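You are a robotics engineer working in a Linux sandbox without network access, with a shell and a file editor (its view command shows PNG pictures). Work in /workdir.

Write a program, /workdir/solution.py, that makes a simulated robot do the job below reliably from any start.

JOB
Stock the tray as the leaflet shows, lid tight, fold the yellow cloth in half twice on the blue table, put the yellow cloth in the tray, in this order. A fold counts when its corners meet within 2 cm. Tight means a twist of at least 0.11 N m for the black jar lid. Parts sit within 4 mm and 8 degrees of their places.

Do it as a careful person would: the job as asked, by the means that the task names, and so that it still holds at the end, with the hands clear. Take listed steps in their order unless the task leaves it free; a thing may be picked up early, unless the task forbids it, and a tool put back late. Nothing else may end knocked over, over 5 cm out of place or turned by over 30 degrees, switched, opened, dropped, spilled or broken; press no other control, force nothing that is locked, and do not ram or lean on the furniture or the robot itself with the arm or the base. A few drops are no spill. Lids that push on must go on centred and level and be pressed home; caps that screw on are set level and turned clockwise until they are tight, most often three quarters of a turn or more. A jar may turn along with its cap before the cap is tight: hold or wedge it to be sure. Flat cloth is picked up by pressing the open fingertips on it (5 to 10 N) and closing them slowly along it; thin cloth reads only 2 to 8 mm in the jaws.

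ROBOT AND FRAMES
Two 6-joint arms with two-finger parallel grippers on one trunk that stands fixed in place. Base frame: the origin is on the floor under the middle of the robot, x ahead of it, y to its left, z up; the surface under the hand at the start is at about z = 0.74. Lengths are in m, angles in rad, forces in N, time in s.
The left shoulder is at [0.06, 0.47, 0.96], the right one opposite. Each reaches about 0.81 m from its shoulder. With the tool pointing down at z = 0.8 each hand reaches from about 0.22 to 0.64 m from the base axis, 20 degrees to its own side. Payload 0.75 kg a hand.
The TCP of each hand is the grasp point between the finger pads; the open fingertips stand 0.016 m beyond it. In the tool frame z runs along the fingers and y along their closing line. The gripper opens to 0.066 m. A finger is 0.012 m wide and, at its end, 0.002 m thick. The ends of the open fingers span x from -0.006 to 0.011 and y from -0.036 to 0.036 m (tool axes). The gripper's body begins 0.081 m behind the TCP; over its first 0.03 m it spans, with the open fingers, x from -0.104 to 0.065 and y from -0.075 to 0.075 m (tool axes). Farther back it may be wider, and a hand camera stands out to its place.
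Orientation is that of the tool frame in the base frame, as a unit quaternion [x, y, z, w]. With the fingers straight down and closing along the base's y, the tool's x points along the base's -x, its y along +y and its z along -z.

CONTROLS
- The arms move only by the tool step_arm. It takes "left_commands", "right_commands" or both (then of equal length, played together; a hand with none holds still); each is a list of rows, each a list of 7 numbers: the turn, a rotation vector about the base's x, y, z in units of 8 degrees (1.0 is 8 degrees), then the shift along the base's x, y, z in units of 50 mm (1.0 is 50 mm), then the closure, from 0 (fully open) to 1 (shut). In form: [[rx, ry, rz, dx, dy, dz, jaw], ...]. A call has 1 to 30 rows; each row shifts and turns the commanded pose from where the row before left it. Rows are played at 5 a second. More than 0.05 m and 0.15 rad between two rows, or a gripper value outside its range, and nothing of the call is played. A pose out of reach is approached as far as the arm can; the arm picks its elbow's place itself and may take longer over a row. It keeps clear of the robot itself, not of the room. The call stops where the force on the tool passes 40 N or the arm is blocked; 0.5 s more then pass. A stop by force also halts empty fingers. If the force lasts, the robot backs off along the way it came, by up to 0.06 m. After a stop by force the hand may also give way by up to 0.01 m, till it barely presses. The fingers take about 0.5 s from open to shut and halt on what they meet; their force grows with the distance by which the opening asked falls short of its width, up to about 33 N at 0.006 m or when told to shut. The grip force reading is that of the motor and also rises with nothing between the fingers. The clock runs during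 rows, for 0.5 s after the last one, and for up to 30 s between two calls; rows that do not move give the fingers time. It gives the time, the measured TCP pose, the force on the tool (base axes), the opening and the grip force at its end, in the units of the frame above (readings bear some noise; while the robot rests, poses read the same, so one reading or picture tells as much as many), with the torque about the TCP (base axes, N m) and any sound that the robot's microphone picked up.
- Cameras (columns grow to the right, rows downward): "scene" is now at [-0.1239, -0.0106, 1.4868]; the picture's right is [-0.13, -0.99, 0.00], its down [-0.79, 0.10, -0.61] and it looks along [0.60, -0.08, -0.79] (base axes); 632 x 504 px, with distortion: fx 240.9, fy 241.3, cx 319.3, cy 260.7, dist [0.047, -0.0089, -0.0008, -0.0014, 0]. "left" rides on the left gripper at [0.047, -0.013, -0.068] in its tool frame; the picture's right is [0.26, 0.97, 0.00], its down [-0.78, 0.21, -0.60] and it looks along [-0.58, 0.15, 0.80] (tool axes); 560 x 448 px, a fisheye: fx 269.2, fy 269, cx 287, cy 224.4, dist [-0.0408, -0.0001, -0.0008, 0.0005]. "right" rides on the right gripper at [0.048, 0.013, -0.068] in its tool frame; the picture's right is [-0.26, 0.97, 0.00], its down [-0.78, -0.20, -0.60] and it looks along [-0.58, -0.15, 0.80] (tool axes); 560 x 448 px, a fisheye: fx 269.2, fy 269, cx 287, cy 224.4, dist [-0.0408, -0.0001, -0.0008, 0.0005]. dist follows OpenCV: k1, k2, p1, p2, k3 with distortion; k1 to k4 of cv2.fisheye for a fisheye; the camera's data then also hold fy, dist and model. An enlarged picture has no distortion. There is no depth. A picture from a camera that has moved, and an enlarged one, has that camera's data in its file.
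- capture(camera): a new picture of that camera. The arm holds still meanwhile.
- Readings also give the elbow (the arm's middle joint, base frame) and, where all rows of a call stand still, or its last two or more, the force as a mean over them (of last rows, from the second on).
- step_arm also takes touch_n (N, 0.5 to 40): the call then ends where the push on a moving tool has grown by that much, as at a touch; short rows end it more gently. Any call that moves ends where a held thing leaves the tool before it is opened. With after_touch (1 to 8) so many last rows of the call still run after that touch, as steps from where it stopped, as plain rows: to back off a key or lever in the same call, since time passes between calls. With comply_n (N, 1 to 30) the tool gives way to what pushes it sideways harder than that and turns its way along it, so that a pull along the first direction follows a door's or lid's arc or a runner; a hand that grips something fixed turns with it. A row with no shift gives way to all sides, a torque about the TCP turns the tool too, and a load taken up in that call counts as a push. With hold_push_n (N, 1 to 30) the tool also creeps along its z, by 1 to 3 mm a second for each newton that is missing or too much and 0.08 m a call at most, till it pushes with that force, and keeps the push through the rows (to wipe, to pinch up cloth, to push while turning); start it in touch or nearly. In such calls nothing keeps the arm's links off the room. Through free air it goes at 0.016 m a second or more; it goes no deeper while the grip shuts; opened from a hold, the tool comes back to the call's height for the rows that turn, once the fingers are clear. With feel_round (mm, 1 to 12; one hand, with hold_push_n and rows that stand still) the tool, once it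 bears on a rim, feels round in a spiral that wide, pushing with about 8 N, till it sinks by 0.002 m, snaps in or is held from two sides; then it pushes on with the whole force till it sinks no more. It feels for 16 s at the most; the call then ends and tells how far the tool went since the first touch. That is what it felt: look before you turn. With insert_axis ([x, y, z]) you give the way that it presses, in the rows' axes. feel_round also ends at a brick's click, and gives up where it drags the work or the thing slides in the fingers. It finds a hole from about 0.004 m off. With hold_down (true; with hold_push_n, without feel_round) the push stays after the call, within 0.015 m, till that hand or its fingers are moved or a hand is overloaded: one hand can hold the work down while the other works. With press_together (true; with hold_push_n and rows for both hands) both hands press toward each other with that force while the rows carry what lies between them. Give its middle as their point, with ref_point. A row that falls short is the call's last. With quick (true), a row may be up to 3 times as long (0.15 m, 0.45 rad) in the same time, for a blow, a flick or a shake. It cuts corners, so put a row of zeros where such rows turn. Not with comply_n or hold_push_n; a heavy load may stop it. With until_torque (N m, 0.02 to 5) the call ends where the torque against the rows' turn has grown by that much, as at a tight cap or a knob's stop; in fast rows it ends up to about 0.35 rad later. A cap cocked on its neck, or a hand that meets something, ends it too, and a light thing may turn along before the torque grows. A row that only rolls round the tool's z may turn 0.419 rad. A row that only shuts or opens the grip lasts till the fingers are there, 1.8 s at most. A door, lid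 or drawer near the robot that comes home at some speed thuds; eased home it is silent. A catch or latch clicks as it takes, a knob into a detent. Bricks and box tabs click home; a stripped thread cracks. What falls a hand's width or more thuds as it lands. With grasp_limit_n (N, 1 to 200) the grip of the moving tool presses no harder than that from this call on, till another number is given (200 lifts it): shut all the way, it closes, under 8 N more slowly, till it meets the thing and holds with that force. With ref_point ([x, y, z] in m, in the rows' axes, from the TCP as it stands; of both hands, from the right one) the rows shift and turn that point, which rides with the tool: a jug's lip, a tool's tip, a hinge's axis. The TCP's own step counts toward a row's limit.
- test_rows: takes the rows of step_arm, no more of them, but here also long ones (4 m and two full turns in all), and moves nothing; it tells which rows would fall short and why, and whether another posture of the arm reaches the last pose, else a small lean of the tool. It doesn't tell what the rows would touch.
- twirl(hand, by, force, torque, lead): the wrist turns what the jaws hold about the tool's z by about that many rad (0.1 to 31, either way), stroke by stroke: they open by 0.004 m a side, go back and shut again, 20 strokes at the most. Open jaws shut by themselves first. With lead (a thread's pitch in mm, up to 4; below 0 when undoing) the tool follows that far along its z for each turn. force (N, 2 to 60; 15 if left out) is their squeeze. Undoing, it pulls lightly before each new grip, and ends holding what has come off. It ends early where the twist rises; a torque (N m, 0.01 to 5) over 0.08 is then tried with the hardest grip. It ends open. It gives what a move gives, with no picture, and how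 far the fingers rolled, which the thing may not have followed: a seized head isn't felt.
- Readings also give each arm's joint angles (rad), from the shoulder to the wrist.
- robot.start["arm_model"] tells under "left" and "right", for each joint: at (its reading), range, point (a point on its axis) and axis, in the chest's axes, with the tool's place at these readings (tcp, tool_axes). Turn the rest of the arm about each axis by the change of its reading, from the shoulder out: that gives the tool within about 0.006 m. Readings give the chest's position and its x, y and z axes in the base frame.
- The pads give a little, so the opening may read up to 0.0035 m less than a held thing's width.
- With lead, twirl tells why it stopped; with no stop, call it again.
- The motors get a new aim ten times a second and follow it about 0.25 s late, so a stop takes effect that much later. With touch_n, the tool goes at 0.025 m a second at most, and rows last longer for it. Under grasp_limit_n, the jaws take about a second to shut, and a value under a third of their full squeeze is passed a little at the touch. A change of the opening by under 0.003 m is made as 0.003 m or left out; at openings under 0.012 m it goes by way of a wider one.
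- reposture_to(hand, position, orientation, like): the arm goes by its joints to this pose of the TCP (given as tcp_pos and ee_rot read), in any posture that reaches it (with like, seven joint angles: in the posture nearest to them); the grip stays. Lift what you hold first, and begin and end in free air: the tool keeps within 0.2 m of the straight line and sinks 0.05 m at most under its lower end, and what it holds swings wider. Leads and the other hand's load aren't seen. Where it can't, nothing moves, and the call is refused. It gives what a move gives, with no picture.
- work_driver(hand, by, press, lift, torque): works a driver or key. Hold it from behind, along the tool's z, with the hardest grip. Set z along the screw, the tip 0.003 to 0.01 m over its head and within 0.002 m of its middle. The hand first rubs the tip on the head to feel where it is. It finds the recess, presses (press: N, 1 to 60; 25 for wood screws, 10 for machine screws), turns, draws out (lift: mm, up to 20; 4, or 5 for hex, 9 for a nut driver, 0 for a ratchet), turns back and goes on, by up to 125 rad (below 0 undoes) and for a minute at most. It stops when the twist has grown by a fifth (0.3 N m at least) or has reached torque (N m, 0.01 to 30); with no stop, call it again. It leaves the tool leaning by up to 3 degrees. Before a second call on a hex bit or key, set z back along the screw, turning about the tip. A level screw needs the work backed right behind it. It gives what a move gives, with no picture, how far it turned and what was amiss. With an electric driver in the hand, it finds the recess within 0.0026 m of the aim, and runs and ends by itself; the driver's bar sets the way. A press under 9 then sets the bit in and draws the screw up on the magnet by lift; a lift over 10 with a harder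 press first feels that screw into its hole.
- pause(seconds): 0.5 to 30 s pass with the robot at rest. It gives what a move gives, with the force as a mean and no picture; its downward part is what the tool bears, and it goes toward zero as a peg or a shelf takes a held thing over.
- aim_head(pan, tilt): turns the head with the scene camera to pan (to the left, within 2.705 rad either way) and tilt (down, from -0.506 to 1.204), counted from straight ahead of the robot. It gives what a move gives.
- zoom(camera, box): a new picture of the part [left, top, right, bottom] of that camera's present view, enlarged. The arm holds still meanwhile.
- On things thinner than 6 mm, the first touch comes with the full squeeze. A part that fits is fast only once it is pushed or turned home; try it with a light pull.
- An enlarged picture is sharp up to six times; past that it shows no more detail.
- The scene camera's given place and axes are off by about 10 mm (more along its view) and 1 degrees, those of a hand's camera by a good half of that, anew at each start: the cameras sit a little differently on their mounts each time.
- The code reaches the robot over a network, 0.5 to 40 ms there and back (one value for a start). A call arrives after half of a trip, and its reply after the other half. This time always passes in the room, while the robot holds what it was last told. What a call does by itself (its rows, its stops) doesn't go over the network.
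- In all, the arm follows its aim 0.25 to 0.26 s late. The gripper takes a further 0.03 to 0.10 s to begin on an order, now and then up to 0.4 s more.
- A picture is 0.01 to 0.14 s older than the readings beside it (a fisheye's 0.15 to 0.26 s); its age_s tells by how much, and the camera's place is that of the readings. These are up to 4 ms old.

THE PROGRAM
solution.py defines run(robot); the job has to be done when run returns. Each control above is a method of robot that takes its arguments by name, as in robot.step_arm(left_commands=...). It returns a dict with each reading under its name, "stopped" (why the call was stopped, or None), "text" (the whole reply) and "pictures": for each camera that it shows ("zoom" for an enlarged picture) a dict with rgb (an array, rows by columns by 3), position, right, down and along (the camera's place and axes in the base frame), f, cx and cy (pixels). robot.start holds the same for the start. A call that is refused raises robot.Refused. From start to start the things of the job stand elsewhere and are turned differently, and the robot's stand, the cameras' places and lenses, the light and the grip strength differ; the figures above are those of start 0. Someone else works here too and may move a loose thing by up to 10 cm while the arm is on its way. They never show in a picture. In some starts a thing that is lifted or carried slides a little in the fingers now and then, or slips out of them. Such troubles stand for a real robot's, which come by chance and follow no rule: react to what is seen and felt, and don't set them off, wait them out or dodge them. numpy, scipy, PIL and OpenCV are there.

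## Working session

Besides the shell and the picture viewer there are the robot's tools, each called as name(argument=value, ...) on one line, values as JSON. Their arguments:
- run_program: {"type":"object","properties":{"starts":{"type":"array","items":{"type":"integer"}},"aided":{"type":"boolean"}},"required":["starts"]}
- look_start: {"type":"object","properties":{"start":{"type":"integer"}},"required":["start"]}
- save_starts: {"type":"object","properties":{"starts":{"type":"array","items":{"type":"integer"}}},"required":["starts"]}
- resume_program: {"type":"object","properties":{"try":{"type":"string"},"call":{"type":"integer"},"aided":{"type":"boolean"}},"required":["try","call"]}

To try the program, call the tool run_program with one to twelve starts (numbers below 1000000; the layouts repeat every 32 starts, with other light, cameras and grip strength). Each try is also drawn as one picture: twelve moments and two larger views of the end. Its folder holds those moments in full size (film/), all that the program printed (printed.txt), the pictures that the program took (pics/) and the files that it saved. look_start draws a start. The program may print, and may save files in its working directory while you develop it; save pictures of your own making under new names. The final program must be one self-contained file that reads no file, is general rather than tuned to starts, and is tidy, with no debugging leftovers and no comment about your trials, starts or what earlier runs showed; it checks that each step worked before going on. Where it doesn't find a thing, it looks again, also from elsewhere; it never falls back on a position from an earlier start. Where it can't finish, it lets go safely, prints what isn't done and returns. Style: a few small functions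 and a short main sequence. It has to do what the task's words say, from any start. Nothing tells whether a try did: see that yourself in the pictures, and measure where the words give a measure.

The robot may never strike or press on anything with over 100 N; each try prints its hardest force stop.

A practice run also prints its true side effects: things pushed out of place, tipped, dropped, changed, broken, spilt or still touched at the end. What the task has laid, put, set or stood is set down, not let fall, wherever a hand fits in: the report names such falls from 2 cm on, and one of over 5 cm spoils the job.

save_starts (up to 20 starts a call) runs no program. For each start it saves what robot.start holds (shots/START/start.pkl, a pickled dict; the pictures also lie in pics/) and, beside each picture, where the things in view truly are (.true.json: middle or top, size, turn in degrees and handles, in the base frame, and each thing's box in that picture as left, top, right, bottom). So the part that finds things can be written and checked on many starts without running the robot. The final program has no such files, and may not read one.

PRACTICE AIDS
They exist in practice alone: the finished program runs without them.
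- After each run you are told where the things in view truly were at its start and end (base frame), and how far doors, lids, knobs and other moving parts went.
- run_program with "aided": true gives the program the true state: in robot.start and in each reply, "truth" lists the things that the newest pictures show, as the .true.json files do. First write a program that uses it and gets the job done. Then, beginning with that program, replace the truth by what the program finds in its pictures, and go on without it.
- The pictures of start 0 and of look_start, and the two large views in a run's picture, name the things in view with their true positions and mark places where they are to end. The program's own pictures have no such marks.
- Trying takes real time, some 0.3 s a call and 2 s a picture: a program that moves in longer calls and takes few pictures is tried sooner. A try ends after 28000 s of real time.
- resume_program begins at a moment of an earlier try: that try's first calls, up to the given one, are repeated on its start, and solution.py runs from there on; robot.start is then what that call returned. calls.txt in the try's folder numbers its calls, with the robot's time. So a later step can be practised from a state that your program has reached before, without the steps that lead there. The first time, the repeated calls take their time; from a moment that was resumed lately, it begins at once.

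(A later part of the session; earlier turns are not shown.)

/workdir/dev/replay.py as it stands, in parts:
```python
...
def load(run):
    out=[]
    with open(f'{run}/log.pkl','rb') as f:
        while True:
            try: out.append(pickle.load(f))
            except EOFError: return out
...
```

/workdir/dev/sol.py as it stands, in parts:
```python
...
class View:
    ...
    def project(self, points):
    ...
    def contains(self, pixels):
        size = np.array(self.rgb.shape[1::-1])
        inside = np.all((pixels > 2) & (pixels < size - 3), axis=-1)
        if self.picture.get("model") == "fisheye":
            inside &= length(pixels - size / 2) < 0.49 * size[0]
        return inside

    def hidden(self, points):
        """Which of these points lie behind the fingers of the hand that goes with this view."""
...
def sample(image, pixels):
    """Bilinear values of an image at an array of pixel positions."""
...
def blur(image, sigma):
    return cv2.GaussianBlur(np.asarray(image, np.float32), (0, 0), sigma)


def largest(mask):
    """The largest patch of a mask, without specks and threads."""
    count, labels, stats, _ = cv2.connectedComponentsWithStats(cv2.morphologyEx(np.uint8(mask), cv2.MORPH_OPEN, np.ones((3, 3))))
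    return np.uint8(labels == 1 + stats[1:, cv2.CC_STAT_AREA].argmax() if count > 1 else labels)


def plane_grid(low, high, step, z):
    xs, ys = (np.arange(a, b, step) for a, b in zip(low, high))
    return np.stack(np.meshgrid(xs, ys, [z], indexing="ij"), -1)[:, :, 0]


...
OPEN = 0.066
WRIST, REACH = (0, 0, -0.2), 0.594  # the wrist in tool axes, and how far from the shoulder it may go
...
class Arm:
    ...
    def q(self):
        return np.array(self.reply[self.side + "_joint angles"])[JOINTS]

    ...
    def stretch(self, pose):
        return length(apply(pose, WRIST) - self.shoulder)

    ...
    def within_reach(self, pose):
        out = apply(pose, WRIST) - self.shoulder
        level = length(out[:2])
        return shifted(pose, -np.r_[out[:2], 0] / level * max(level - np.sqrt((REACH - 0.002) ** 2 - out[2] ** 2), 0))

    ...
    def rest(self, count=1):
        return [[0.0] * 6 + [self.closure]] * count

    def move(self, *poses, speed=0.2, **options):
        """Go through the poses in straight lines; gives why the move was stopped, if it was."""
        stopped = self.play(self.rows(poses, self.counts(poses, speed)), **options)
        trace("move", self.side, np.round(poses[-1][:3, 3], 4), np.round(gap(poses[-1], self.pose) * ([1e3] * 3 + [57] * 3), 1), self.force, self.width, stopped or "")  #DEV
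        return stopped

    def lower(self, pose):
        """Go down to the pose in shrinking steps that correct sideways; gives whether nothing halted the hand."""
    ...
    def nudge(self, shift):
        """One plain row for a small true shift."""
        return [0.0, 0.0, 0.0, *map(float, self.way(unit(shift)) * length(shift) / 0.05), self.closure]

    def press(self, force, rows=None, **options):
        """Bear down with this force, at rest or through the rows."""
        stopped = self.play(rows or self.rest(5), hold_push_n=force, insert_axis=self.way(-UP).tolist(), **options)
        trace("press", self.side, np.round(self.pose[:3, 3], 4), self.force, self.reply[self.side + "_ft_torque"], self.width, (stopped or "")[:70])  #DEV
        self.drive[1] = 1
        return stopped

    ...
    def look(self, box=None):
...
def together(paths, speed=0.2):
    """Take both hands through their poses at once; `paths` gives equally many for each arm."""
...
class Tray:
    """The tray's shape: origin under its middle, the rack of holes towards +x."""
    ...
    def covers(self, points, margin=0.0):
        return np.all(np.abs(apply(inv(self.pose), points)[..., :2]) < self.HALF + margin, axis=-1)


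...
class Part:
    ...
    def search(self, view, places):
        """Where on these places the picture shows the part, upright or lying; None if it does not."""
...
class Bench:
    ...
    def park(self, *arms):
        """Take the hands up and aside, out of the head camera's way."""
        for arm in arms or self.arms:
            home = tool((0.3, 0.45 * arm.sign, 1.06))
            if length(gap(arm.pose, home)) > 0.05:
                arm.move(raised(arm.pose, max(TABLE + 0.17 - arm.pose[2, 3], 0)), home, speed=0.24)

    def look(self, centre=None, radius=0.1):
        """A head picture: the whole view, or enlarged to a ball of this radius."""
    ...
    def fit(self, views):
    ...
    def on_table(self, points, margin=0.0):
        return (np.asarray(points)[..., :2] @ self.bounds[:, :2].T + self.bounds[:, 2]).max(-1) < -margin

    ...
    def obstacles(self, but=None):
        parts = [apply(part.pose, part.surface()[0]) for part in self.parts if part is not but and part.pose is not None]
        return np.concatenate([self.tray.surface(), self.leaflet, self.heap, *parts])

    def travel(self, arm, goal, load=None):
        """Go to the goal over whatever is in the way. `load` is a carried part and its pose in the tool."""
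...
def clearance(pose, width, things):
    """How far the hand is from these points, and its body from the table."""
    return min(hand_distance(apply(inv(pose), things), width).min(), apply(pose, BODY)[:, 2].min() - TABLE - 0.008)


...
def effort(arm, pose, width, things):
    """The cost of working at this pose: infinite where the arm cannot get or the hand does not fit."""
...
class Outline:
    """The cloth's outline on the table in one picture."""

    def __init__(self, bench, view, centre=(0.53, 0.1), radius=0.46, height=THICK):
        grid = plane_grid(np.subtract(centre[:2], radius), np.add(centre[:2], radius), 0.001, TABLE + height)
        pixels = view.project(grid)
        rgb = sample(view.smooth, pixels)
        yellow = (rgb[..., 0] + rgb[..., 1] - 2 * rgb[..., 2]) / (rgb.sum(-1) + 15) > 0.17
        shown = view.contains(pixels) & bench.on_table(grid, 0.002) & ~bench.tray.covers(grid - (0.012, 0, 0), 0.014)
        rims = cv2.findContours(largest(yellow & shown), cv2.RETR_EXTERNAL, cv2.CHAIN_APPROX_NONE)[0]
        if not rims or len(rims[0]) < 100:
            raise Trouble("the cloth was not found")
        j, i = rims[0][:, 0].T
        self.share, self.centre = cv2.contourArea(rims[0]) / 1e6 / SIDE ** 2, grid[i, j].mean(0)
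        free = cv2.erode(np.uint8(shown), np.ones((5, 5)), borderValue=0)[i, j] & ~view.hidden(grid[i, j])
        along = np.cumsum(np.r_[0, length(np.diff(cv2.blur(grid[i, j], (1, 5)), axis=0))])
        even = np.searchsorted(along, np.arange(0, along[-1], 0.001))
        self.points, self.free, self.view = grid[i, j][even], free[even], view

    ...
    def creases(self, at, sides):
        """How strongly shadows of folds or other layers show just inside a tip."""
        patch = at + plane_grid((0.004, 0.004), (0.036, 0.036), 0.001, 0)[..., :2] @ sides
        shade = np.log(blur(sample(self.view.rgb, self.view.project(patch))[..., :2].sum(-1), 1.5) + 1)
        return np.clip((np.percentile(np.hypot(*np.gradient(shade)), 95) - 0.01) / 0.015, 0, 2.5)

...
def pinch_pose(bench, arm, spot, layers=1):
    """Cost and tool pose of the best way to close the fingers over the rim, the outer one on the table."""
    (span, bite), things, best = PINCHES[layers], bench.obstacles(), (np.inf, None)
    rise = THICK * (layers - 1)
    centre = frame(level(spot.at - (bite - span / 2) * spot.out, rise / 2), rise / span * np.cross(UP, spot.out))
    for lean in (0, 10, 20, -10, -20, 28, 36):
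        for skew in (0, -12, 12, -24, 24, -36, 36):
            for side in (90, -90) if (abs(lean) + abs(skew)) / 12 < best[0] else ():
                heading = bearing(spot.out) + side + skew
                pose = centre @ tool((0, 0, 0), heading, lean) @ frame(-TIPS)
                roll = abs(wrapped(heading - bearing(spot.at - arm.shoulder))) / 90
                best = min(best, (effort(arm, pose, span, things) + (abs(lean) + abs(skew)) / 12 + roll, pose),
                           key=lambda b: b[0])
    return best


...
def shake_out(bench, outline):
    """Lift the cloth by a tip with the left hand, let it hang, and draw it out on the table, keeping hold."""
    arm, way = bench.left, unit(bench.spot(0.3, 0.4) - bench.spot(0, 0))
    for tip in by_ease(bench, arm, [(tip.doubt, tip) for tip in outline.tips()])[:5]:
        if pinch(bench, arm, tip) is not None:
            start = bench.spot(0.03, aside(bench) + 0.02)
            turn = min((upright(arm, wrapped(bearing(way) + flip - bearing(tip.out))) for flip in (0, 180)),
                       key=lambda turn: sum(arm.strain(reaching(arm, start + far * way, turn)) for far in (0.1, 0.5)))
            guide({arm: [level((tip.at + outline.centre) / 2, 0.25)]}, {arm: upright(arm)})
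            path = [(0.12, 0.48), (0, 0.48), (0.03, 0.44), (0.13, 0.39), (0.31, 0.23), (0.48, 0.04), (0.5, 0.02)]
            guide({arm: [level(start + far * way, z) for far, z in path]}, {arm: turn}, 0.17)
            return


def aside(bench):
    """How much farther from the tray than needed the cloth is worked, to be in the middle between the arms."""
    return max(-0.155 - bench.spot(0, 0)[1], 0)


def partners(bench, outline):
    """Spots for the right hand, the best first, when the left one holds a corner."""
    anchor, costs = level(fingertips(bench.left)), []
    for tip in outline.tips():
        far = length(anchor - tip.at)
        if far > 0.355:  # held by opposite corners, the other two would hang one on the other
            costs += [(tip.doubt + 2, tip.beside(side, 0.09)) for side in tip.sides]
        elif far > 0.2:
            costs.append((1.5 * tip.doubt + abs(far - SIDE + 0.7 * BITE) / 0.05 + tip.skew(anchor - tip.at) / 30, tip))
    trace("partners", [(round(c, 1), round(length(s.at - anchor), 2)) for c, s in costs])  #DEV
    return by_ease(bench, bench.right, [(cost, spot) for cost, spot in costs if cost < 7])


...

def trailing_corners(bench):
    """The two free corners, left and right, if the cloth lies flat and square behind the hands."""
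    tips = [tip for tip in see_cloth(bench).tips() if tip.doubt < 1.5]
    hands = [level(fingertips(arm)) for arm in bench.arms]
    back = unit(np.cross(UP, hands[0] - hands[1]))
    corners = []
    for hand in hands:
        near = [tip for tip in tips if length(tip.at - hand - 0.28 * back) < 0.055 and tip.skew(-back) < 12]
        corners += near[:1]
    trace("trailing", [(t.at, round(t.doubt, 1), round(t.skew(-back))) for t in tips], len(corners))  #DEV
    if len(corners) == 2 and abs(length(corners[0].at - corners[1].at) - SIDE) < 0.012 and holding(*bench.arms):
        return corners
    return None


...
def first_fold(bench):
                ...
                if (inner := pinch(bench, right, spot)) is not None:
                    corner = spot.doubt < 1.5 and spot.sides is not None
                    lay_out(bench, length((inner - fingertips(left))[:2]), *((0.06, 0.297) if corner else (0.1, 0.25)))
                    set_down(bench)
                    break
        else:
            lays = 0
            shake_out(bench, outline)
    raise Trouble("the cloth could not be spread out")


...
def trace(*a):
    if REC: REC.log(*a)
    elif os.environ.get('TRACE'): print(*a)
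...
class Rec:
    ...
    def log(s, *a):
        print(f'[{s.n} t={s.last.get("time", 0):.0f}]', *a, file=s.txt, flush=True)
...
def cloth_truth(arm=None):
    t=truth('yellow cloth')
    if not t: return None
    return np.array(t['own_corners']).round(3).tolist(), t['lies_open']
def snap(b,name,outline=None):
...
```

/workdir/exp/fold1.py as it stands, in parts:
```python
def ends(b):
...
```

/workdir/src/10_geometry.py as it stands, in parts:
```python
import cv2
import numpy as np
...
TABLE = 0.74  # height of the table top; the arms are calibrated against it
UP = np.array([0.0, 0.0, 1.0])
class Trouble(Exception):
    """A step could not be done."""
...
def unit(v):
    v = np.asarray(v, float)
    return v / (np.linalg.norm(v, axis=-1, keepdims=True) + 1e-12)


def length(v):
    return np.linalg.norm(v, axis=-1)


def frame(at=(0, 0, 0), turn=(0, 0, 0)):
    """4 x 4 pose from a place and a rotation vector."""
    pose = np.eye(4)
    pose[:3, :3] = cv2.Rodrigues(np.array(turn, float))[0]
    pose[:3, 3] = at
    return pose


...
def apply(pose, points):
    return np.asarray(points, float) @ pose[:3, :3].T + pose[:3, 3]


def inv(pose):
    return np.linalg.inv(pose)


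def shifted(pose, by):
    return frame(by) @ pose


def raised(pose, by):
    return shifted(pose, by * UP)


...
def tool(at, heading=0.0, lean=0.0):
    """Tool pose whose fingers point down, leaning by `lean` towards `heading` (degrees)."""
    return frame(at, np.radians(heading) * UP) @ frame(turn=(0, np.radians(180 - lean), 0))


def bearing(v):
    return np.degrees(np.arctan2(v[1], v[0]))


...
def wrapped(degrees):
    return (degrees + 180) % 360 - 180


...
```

```bash
cd /workdir; python3 - <<'E'
import pickle,glob,re,collections
seen=collections.Counter()
for fn in sorted(glob.glob('runs/01[2-6]_start*/log.pkl')):
    f=open(fn,'rb')
    while True:
        try: n,name,kw,q=pickle.load(f)
        except EOFError: break
        t=q.get('text','')
        if name=='step_arm' and re.search(r'short|reach|clear of|itself',t):
            k=[l for l in t.split('\n') if re.search(r'short|reach|clear of|itself',l)]
            key=re.sub(r'[\d.]+','#',k[0])[:90]
            seen[key]+=1
            if seen[key]<=3 or '016' in fn: print(fn[5:-8],n,k[0][:260])
print(seen)
E
```

```text
013_start6 67 left hand out of reach, approached as far as the arm can: row 10 (row 10: joint 5 at its end (1 is at the shoulder); short by 0.008 m and 0.0 rad)
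013_start6 71 left hand out of reach, approached as far as the arm can: row 1 (row 1: joint 5 at its end (1 is at the shoulder); short by 0.013 m and 0.017 rad)
013_start6 74 left hand out of reach, approached as far as the arm can: row 2 (row 2: joint 5 at its end (1 is at the shoulder); short by 0.017 m and 0.0 rad)
016_start22 212 right hand out of reach, approached as far as the arm can: row 3 (row 3: joint 2 at its end (1 is at the shoulder); short by 0.001 m and 0.0 rad)
016_start22 213 right hand out of reach, approached as far as the arm can: row 1 (row 1: joint 2 at its end (1 is at the shoulder); short by 0.016 m and 0.017 rad)
016_start8 198 left hand out of reach, approached as far as the arm can: row 10 (row 10: joint 6 at its end (1 is at the shoulder); short by 0.023 m and 0.017 rad)
016_start8 200 left hand out of reach, approached as far as the arm can: row 2 (row 2: joint 6 at its end (1 is at the shoulder); short by 0.022 m and 0.017 rad)
Counter({'left hand out of reach, approached as far as the arm can: row # (row #: joint # at its end': 8, 'right hand out of reach, approached as far as the arm can: row # (row #: joint # at its en': 2})
```

```bash
cd /workdir; python3 - <<'E'
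import pickle,numpy as np
np.set_printoptions(precision=2,suppress=True,linewidth=200)
for fn,ns in (('016_start8',(150,152,175,177,196,197,198,200)),('016_start22',(211,212,213))):
    f=open(f'runs/{fn}/log.pkl','rb')
    while True:
        try: n,name,kw,q=pickle.load(f)
        except EOFError: break
        if n==0 and fn=='016_start8': print(np.array(q['arm_model']['left']['range']).T)
        if n in ns and 'left_joint angles' in q: print(fn,n,np.array(q['left_joint angles']),np.array(q['right_joint angles']),np.array(q['right_tcp_pos']))
E
```

```text
[[-3.05 -1.82  0.    0.03 -3.05 -1.83 -3.05]
 [ 3.05  1.22  0.    3.11  3.05  2.2   3.05]]
016_start8 150 [ 0.85 -0.12  0.    1.61  0.05  1.62  1.66] [ 1.09  0.39  0.    0.94  0.07  1.79 -1.28] [ 0.26 -0.05  1.09]
016_start8 152 [0.42 0.96 0.   0.84 0.05 1.16 1.23] [ 0.62  1.    0.    0.86  0.07  0.69 -1.75] [ 0.61 -0.07  0.82]
016_start8 175 [ 0.66 -0.31  0.    1.94  0.04  1.47  2.28] [ 1.13  0.53  0.    0.86  0.06  1.73 -1.35] [ 0.26 -0.01  1.04]
016_start8 177 [0.3  0.78 0.   1.19 0.06 1.15 1.93] [ 0.72  1.01  0.    0.83  0.07  0.77 -1.77] [ 0.56 -0.02  0.82]
016_start8 197 [0.3  0.73 0.   0.94 0.05 1.46 1.92] [ 1.02  0.8   0.    0.93  0.07  0.83 -0.41] [0.4  0.1  0.92]
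016_start8 198 [ 0.69 -0.06  0.    1.68  0.07  1.49  3.05] [ 1.07  0.51  0.    0.88  0.06  1.64 -1.12] [ 0.3  -0.01  1.05]
016_start8 200 [ 0.7  -0.08  0.    1.77  0.07  1.42  3.06] [ 1.09  0.52  0.    1.01  0.06  1.55 -1.09] [ 0.28 -0.01  1.01]
016_start22 211 [ 0.41  0.99  0.    0.93 -0.01  1.22  1.95] [ 0.73  1.18  0.    0.61 -0.01  1.36  1.29] [ 0.5  -0.07  0.76]
016_start22 212 [ 0.41  0.99  0.    0.93 -0.01  1.22  1.95] [ 0.74  1.22  0.    0.52 -0.    1.4   1.3 ] [ 0.5  -0.07  0.76]
016_start22 213 [ 0.41  0.99  0.    0.93 -0.01  1.22  1.95] [ 0.74  1.22  0.    0.52 -0.    1.4   1.3 ] [ 0.5  -0.07  0.76]
```

```bash
cd /workdir; cp src/80_cloth.py dev/old80.txt; cp src/85_handling.py dev/old85.txt
cat > src/80_cloth.py <<'E'
# ---------------------------------------------------------------- seeing the cloth

SIDE, THICK = 0.32, 0.002  # of the square cloth
INSET = 0.011  # how far from a corner its edge is pinched

Spot = namedtuple("Spot", "at out rim")  # a place on the rim, the way out of the cloth, and the rim round it
Tip = namedtuple("Tip", "at sides doubt")  # the doubt is under 1.5 for a true corner lying flat
End = namedtuple("End", "pose width flaw")  # x points out of the middle of a square end; how far it is from square


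class Outline:
    """The cloth's outline on the table in one picture."""

    def __init__(self, bench, view, centre=(0.53, 0.1), radius=0.46, height=THICK):
        grid = plane_grid(np.subtract(centre[:2], radius), np.add(centre[:2], radius), 0.001, TABLE + height)
        pixels = view.project(grid)
        rgb = sample(view.smooth, pixels)
        yellow = (rgb[..., 0] + rgb[..., 1] - 2 * rgb[..., 2]) / (rgb.sum(-1) + 15) > 0.17
        shown = view.contains(pixels) & bench.on_table(grid, 0.002) & ~bench.tray.covers(grid - (0.012, 0, 0), 0.014)
        yellow = cv2.morphologyEx(np.uint8(yellow & shown & (rgb.sum(-1) > 75)), cv2.MORPH_OPEN, np.ones((2, 2)), anchor=(0, 0))
        rims = cv2.findContours(largest(yellow > 0), cv2.RETR_EXTERNAL, cv2.CHAIN_APPROX_NONE)[0]
        if not rims or len(rims[0]) < 100:
            raise Trouble("the cloth was not found")
        j, i = rims[0][:, 0].T
        self.share, self.centre = cv2.contourArea(rims[0]) / 1e6 / SIDE ** 2, grid[i, j].mean(0)
        free = cv2.erode(np.uint8(shown), np.ones((5, 5)), borderValue=0)[i, j] & ~view.hidden(grid[i, j])
        along = np.cumsum(np.r_[0, length(np.diff(cv2.blur(grid[i, j], (1, 5)), axis=0))])
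        even = np.searchsorted(along, np.arange(0, along[-1], 0.001))
        self.points, self.free, self.view = grid[i, j][even], free[even] > 0, view

    def tips(self):
        """The outline's pointed places."""
        points = self.points
        before, after = np.roll(points, 12, 0) - points, np.roll(points, -12, 0) - points
        sharp = (unit(before) * unit(after)).sum(1)
        peaks = sharp == np.max([np.roll(sharp, k) for k in range(-10, 11)], 0)
        for k in np.flatnonzero(peaks & (sharp > -0.7) & (np.cross(before, after)[:, 2] < 0)):
            arms = [(k + way * np.arange(4, 24)) % len(points) for way in (1, -1)]
            if self.free[np.concatenate(arms)].all():
                middles = np.array([points[arm].mean(0) for arm in arms])
                sides = unit([np.linspace(-1, 1, len(arm)) @ (points[arm] - points[k]) for arm in arms])
                bent = max(np.cross(points[arm] - middle, side)[:, 2].std() for arm, middle, side in zip(arms, middles, sides))
                meet = middles[0] + sides[0] * np.linalg.lstsq(sides.T * [1, -1], middles[1] - middles[0], rcond=None)[0][0]
                blunt, angle = length(points - meet).min(), np.degrees(np.arccos(np.clip(sides[0] @ sides[1], -1, 1)))
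                at = meet if blunt < 0.003 else points[k]
                doubt = max(blunt + 2 * bent - 0.003, 0) / 0.002 + abs(angle - 90) / 10 + self.creases(at, sides)
                yield Tip(at, sides, doubt)

    def creases(self, at, sides):
        """How strongly shadows of folds or other layers show just inside a tip."""
        patch = at + plane_grid((0.004, 0.004), (0.036, 0.036), 0.001, 0)[..., :2] @ sides
        shade = np.log(blur(sample(self.view.rgb, self.view.project(patch))[..., :2].sum(-1), 1.5) + 1)
        return np.clip((np.percentile(np.hypot(*np.gradient(shade)), 95) - 0.01) / 0.015, 0, 2.5)

    def spot(self, at, out):
        return Spot(at, out, self.points[length(self.points - at) < 0.045][::3])

    def spots(self, tip):
        """The two places beside a tip where the fingers can close along one of its sides."""
        wide = max(abs(np.cross(*tip.sides)[2]), 0.6)
        return [self.spot(tip.at + INSET / wide * edge, -side) for edge, side in (tip.sides, tip.sides[::-1])]

    def beside(self, tip, far):
        """The two places on the rim this far from a tip."""
        k = length(self.points - tip.at).argmin()
        runs = [self.points[(k + round(way * far * 1000) + np.array([-15, 0, 15])) % len(self.points)] for way in (1, -1)]
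        return [self.spot(at, unit(np.cross(after - before, UP))) for before, at, after in runs]

    def shift_of(self, spot):
        """How far the rim round a spot has to be shifted to lie on this outline, and how well it then does."""
        shifts = plane_grid((-0.03, -0.03), (0.03, 0.03), 0.001, 0).reshape(-1, 3)
        misses = np.minimum(cKDTree(self.points).query(spot.rim + shifts[:, None])[0], 0.006).mean(1)
        best = (misses + 0.04 * length(shifts)).argmin()
        return shifts[best], misses[best]

    def end(self, out, depth=0.1):
        """The best fit of a square end that faces about this way."""
        fits = []
        for turn in np.radians(bearing(out) + np.arange(-40, 40.1, 0.5)):
            x, y, _ = apply(frame(turn=-turn * UP), self.points).T
            x, y = x[x > x.max() - depth], y[x > x.max() - depth]
            front, left, right = (np.median(v[v > v.max() - 0.015]) for v in (x, y, -y))
            misses = np.abs([x - front, y - left, y + right]).min(0)
            pose = frame(turn=turn * UP) @ frame((front, (left - right) / 2, self.centre[2]))
            fits.append((np.minimum(misses, 0.008).mean(), pose, left + right))
        _, pose, width = min(fits, key=lambda fit: fit[0])
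        edge = apply(pose, np.linspace(-0.5, 0.5, 30)[:, None] * (0, width, 0))
        return End(pose, width, cKDTree(self.points).query(edge)[0].max())


def see_cloth(bench, layers=1):
    return Outline(bench, bench.look(bench.spot(0.2, 0.3), 0.33), height=THICK * layers)


E
cat > src/85_handling.py <<'E'
# ---------------------------------------------------------------- handling the cloth

TIPS = np.array([0.002, 0, 0.016])  # the fingertips in tool axes
BITES = {1: 0.032, 2: 0.04, 4: 0.054}  # by layers: how far onto the cloth the inner finger is set


def fingertips(arm):
    return apply(arm.pose, TIPS)


def level(point, height=0.0):
    return np.r_[point[:2], TABLE + height]


def holding(*arms):
    return all(arm.closure == 1 and arm.width > 0.0005 for arm in arms)


def heading_of(arm, turn=0.0):
    """The hand's heading after turning it by some degrees, as far as its wrist can roll all over the table."""
    ahead = bearing(arm.pose[:3, 3] - arm.shoulder)
    heading = ahead + wrapped(bearing(np.cross(arm.pose[:3, 1], UP)) - ahead) + turn
    return np.clip(heading, -130 - 35 * arm.sign, 130 - 35 * arm.sign)


def reaching(arm, point, heading):
    """Tool pose with the fingertips at the point, tilted outward as far as the reach needs."""
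    axis = unit(np.cross(point - arm.shoulder, UP))
    poses = [frame(point, np.radians(tilt) * axis) @ tool((0, 0, 0), heading) @ frame(-TIPS) for tilt in range(0, 75, 3)]
    return next((pose for pose in poses if arm.stretch(pose) < REACH - 0.018), poses[-1])


def guide(paths, headings, speed=0.2):
    """Take the fingertips of one or both hands through these points, and check that they still hold the cloth."""
    together({arm: [reaching(arm, point, headings[arm]) for point in points] for arm, points in paths.items()}, speed)
    if not holding(*paths) or any(length(fingertips(arm) - points[-1]) > 0.025 for arm, points in paths.items()):
        raise Trouble("the cloth could not be carried")


def pinch_pose(bench, arm, spot, layers=1, turn=0.0):
    """Cost and tool pose of the best way to close the fingers over the rim, the outer one on the table."""
    span, things, best = BITES[layers] + 0.008, bench.obstacles(), (np.inf, None)
    rise = THICK * (layers - 1)
    centre = frame(level(spot.at + (0.008 - span / 2) * spot.out, rise / 2), rise / span * np.cross(UP, spot.out))
    for lean in (0, 10, 20, -10, -20, 28, 36):
        for heading in bearing(spot.out) + np.array([90, -90]) if abs(lean) / 12 < best[0] else ():
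            pose = centre @ tool((0, 0, 0), heading, lean) @ frame(-TIPS)
            roll = abs(wrapped(heading - bearing(spot.at - arm.shoulder)) + turn) / 90
            best = min(best, (effort(arm, pose, span, things) + abs(lean) / 12 + roll ** 2, pose), key=lambda b: b[0])
    return best


def pinch(bench, arm, spot, layers=1, turn=0.0):
    """Pinch the cloth up at a spot, where the hand's camera finds that; gives whether the fingers hold it."""
    pose = pinch_pose(bench, arm, spot, layers, turn)[1]
    if pose is None:
        return False
    arm.closure = 1 - (BITES[layers] + 0.008) / OPEN
    bench.travel(arm, arm.within_reach(raised(pose, 0.09)))
    shift, miss = Outline(bench, arm.look(), spot.at, 0.1, THICK * layers).shift_of(spot)
    trace("spot", arm.side, spot.at, np.round(shift * 1000), round(miss * 1000, 1))  #DEV
    pose = shifted(pose, shift)
    arm.move(raised(pose, 0.03))
    arm.lower(raised(pose, 0.005))
    arm.press(7)
    inward = -spot.out * arm.width / 2
    closures, arm.closure = np.linspace(arm.closure, 1, 8)[1:], 1.0
    arm.press(7, [arm.nudge(inward / 7)[:6] + [float(closure)] for closure in closures] + arm.rest(3))
    arm.move(shifted(pose, inward + 0.02 * UP), speed=0.1)
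    arm.look()  #DEV
    trace("pinch", arm.side, spot.at, round(bearing(spot.out)), np.round(pose[:3, 2], 2), "width", arm.width, "tips", fingertips(arm), "truth", cloth_truth(arm))  #DEV
    return holding(arm)


def release(*arms):
    for arm in arms:
        arm.closure = 1 - 0.04 / OPEN
    together({arm: [arm.pose] * 4 + [arm.within_reach(raised(arm.pose, up)) for up in (0.04, 0.1)] for arm in arms}, 0.12)


def put_down(bench):
    """Whatever the hands still hold of the cloth, lay it on the free table."""
    for arm in bench.arms[::-1]:
        if holding(arm) and not (arm is bench.right and holding(bench.left)):
            way = [level(fingertips(arm), 0.4), bench.spot(0.12, 0.15, 0.4), bench.spot(0.25, 0.22 + 0.1 * arm.sign, 0.04)]
            together({arm: [reaching(arm, point, heading_of(arm)) for point in way]})
        release(arm)
        bench.park(arm)


def aside(bench):
    """How much farther from the tray than needed the cloth is worked, to be in the middle between the arms."""
    return max(-0.155 - bench.spot(0, 0)[1], 0)


def lay_out(bench, places, headings, drop):
    """Let the cloth hang by this drop, and draw its lower part over the table's near edge onto the table."""
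    guide({arm: [level(fingertips(arm), 0.16)] for arm in places}, {arm: heading_of(arm) for arm in places})
    way = [(0.1, drop + 0.05), (-0.03, drop + 0.03), (-0.03, drop - 0.05), (0.1, drop - 0.09), (drop - 0.025, 0.11)]
    for part, speed in ((way[:2], 0.2), (way[2:], 0.12)):
        guide({arm: [bench.spot(x, y, z) for x, z in part] for arm, y in places.items()}, headings, speed)
        snap(bench, "lay")  #DEV


def stretch_out(bench, margin, drop):
    """Lay the cloth out with both hands, as far apart as they took it."""
    chord = (fingertips(bench.left) - fingertips(bench.right)) * [1, 1, 0]
    headings = {arm: heading_of(arm, wrapped(bearing(bench.desk[:3, 1]) - bearing(chord))) for arm in bench.arms}
    margin = max(margin, aside(bench) + 0.045)
    trace("apart", length(chord), headings.values())  #DEV
    lay_out(bench, {bench.left: margin + min(length(chord), 0.34), bench.right: margin}, headings, drop)


def set_down(bench):
    """Draw the cloth out to its end, lower it as far as there is room for the hands, and open the right one."""
    things, paths = bench.obstacles(), {}
    for arm in bench.arms:
        poses = [reaching(arm, level(fingertips(arm) + (0.12 - z) * 0.7 * bench.desk[:3, 0], z), heading_of(arm))
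                 for z in np.arange(0.02, 0.1, 0.01)]
        paths[arm] = [next((pose for pose in poses if clearance(pose, 0.04, things) > 0.008), arm.pose)]
    together(paths, 0.12)
    release(bench.right)


# ---------------------------------------------------------------- spreading the cloth

def pinch_best(bench, arm, costs):
    """Pinch the cloth at the best of these (cost, spot) pairs, else at the next best; gives where."""
    costs = [(cost + pinch_pose(bench, arm, spot)[0] / 4, spot) for cost, spot in sorted(costs, key=lambda c: c[0])[:14]]
    for cost, spot in sorted(costs, key=lambda c: c[0])[:3]:
        trace("try", arm.side, round(cost, 1))  #DEV
        if cost < np.inf and pinch(bench, arm, spot):
            return spot
    return None


def shake_out(bench, outline, anchor):
    """Lift the cloth by a tip with the left hand, let it hang, and draw it out on the table, keeping hold.

    What lies farthest from where it was held before (the anchor) is likely to be a corner."""
    arm, way = bench.left, unit(bench.spot(0.3, 0.4) - bench.spot(0, 0))
    tips = list(outline.tips())
    fars = [0.2 if anchor is None else length(tip.at - anchor) for tip in tips]
    spot = pinch_best(bench, arm, [(tip.doubt - 3 * (far > max(0.21, max(fars) - 0.02)) + 5 * (far < 0.12), spot)
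                                   for tip, far in zip(tips, fars) for spot in outline.spots(tip)])
    if spot is None:
        raise Trouble("the cloth could not be picked up")
    start, turn = bench.spot(0.03, aside(bench) + 0.02), wrapped(2 * (bearing(way) - bearing(spot.out))) / 2
    guide({arm: [level((spot.at + outline.centre) / 2, 0.25)]}, {arm: heading_of(arm)})
    path = [(0.12, 0.48), (0, 0.48), (0.03, 0.44), (0.13, 0.39), (0.31, 0.23), (0.48, 0.04), (0.5, 0.02)]
    guide({arm: [level(start + far * way, z) for far, z in path]}, {arm: heading_of(arm, turn)}, 0.17)


def partners(outline, anchor):
    """Costs and spots for the right hand, when the left one holds a corner at the anchor."""
    costs = []
    for tip in outline.tips():
        far = length(anchor - tip.at)
        if far > 0.35 and outline.share < 0.7:  # held by opposite corners, the other two would hang one on the other
            costs += [(min(tip.doubt, 3) + 2, spot) for spot in outline.beside(tip, 0.09)]
        if 0.2 < far < 0.35:
            skew = np.degrees(np.arccos(min((tip.sides @ unit(anchor - tip.at)).max(), 1)))
            costs += [(1.5 * tip.doubt + abs(far - 0.3) / 0.05 + skew / 30, spot) for spot in outline.spots(tip)]
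    trace("partners", [(round(c, 1), round(length(s.at - anchor), 2)) for c, s in costs[::2]])  #DEV
    return [(cost, spot) for cost, spot in costs if cost < 7]


def spread(bench):
    """Open the cloth out until one of its edges lies free towards the robot; gives the spots at its two ends."""
    left, right, lays = *bench.arms, 0
    for _ in range(14):
        bench.park(*[arm for arm in bench.arms if not holding(arm)])
        outline, anchor = see_cloth(bench), level(fingertips(left)) if holding(left) else None
        snap(bench, "spread", outline)  #DEV
        end = outline.end(-bench.desk[:3, 0], 0.06)
        spots = [outline.spot(apply(end.pose, (0, arm.sign * (INSET - end.width / 2), 0)), end.pose[:3, 0]) for arm in bench.arms]
        trace("step", lays, round(outline.share, 2), "end", round(end.width, 3), round(end.flaw, 3), round(bearing(end.pose[:3, 0])))  #DEV
        if (outline.share > 0.6 and abs(end.width - SIDE) < 0.02 and end.flaw < 0.02
                and all(pinch_pose(bench, arm, spot)[0] < np.inf for arm, spot in zip(bench.arms, spots))):
            if holding(left):
                release(left)
            return spots
        if anchor is not None and lays < 3 and (spot := pinch_best(bench, right, partners(outline, anchor))):
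            corner = any(length(tip.at - spot.at) < 0.025 and tip.doubt < 1.5 for tip in outline.tips())
            stretch_out(bench, *((0.05, 0.29) if corner else (0.1, 0.25)))
            set_down(bench)
            lays += 1
        else:
            if anchor is not None:
                release(left)
                bench.park()
                outline = see_cloth(bench)
            shake_out(bench, outline, anchor)
            lays = 0
    raise Trouble("the cloth could not be spread out")


# ---------------------------------------------------------------- folding the cloth

def fold_back(bench, arms, layers):
    """Bring the held end onto the free one and let go there, if that lies flat and square; gives whether it did."""
    end = see_cloth(bench, layers).end(-bench.desk[:3, 0])
    held = apply(inv(end.pose), [fingertips(arm) for arm in arms])
    trace("trailing", layers, round(end.width, 3), round(end.flaw, 3), round(bearing(end.pose[:3, 0])), held.round(3).tolist())  #DEV
    if abs(end.width - SIDE / layers) > 0.02 or end.flaw > 0.022 or -held[:, 0].mean() < 0.18:
        return False
    paths, headings = {}, {}
    for arm, y in zip(arms, held[:, 1] - held[:, 1].mean() + (layers - 1) * -VARIANT["off"]):
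        start, goal = fingertips(arm), apply(end.pose, (-BITES[layers], y, 0))
        paths[arm] = [level(start + part * (goal - start), z) for part, z in ((0.35, 0.115), (0.78, 0.065), (1, 0.004 + 0.005 * layers))]
        headings[arm] = heading_of(arm, wrapped(2 * (bearing(end.pose[:3, 0]) - bearing(arm.pose[:3, 1]))) / 2)
    guide(paths, headings, 0.1)
    snap(bench, "held")  #DEV
    release(*arms)
    return True


def first_fold(bench):
    for _ in range(4):
        spots = spread(bench)
        if all(pinch(bench, arm, spot) for arm, spot in zip(bench.arms, spots)):
            stretch_out(bench, 0.045, SIDE - BITES[1])
            if fold_back(bench, bench.arms, 1):
                return
            set_down(bench)
    raise Trouble("the cloth could not be folded")


def second_fold(bench):
    arm = bench.right
    bench.park()
    outline = see_cloth(bench, 2)
    snap(bench, "fold1", outline)  #DEV
    end = outline.end(-bench.desk[:3, 1])
    turn = wrapped(bearing(-bench.desk[:3, 0]) - bearing(end.pose[:3, 0]))
    trace("end", round(end.width, 3), round(end.flaw, 3), round(bearing(end.pose[:3, 0])), round(outline.share, 3))  #DEV
    if not pinch(bench, arm, outline.spot(apply(end.pose, (0, -VARIANT["off"], 0)), end.pose[:3, 0]), 2, turn):
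        raise Trouble("no hold")
    lay_out(bench, {arm: 0.11 + aside(bench)}, {arm: heading_of(arm, turn)}, SIDE - BITES[2])
    if not fold_back(bench, [arm], 2):
        raise Trouble("second fold rejected")


def stow(bench):
    arm = bench.right
    bench.park()
    outline = see_cloth(bench, 4)
    snap(bench, "fold2", outline)  #DEV
    end = outline.end(bench.desk[:3, 0])
    trace("end", round(end.width, 3), round(end.flaw, 3), round(bearing(end.pose[:3, 0])), round(outline.share, 3))  #DEV
    if not pinch(bench, arm, outline.spot(end.pose[:3, 3], end.pose[:3, 0]), 4):
        raise Trouble("no hold")
    heading = {arm: heading_of(arm, wrapped(bearing(bench.tray.pose[:3, 0]) - bearing(end.pose[:3, 0])))}
    well, start = bench.tray.pose @ frame((*Tray.WELL, Tray.FLOOR)), fingertips(arm) - 0.04 * end.pose[:3, 0]
    guide({arm: [level(start, 0.1), level(start, 0.19), apply(well, (-0.075, 0, 0.18))]}, heading, 0.12)
    snap(bench, "hang")  #DEV
    guide({arm: [apply(well, (x, 0, z)) for x, z in ((-0.075, 0.13), (-0.01, 0.075), (0.035, 0.015))]}, heading, 0.08)
    release(arm)

E
head -12 src/10_geometry.py; grep -n "def tool" -A5 src/10_geometry.py
python3 - <<'E'
s=open('/workdir/src/10_geometry.py').read()
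if 'namedtuple' not in s:
    s=s.replace('import cv2','from collections import namedtuple\n\nimport cv2',1)
    open('/workdir/src/10_geometry.py','w').write(s)
E
cat dev/clothview.py
```

```text
import cv2
import numpy as np
from scipy.spatial import ConvexHull, cKDTree
from scipy.spatial.transform import Rotation

TABLE = 0.74  # height of the table top; the arms are calibrated against it
UP = np.array([0.0, 0.0, 1.0])


class Trouble(Exception):
    """A step could not be done."""

63:def tool(at, heading=0.0, lean=0.0):
64-    """Tool pose whose fingers point down, leaning by `lean` towards `heading` (degrees)."""
65-    return frame(at, np.radians(heading) * UP) @ frame(turn=(0, np.radians(180 - lean), 0))
66-
67-
68-def bearing(v):
import sys; sys.path.insert(0,'/workdir/dev')
from replay import *
def state(run,name=None):
    fs=sorted(glob.glob(f'{run}/*_{name or "*"}.state')); return restore(None,open(fs[0],'rb').read())
def top(view,centre,r,scale=1.5):
    g=plane_grid(np.subtract(centre[:2],r),np.add(centre[:2],r),0.001/scale,TABLE+0.002)
    img=np.uint8(np.clip(sample(view.rgb,view.project(g)),0,255))[::-1,::-1].copy()
    px=lambda p:(int((centre[1]+r-p[1])*1000*scale),int((centre[0]+r-p[0])*1000*scale))
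    return img,px
def show(b,view,corners=None,r=0.17,scale=1.2,label='',centre=None):
    o=Outline(b,view); img,px=top(view,o.centre if centre is None else centre,r,scale)
    for t in o.tips():
        cv2.circle(img,px(t.at),5,(255,0,0) if t.doubt<2 else (0,0,0),1); cv2.putText(img,f'{t.angle:.0f}/{t.blunt*1000:.1f}',px(t.at+t.out*0.012),0,0.4,(255,255,255),1,cv2.LINE_AA)
    for k,c in enumerate(corners or []):
        cv2.circle(img,px(c),2,(0,255,0),-1); cv2.putText(img,f'{k}:{(c[2]-.74)*1000:.0f}',px(np.add(c,(-0.012,0.01,0))),0,0.4,(0,255,0),1,cv2.LINE_AA)
    cv2.putText(img,f'{label} {o.area/0.09:.2f}',(3,12),0,0.45,(255,255,255),1,cv2.LINE_AA)
    return img
def cloth_at(log,n):
    c=None
    for e in log[:n+1]:
        for t in e[3].get('truth') or []:
            if t['name']=='yellow cloth': c=t['own_corners']
    return c
if __name__=='__main__':
    imgs=[]
    for s in (4,6,7,9,13,17,21):
        run=f'runs/013_start{s}'; b=state(run); log=load(run)
        z=[e for e in log if e[1]=='zoom']
        for e in (z[-5],z[-1]):
            imgs.append(show(b,View(withpics(run,e)['pictures']['zoom'],b.correction),cloth_at(log,e[0]),label=str(s)))
    save('/tmp/m.png',*imgs[::2],*imgs[1:8:2],imgs[11],cols=4)
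```

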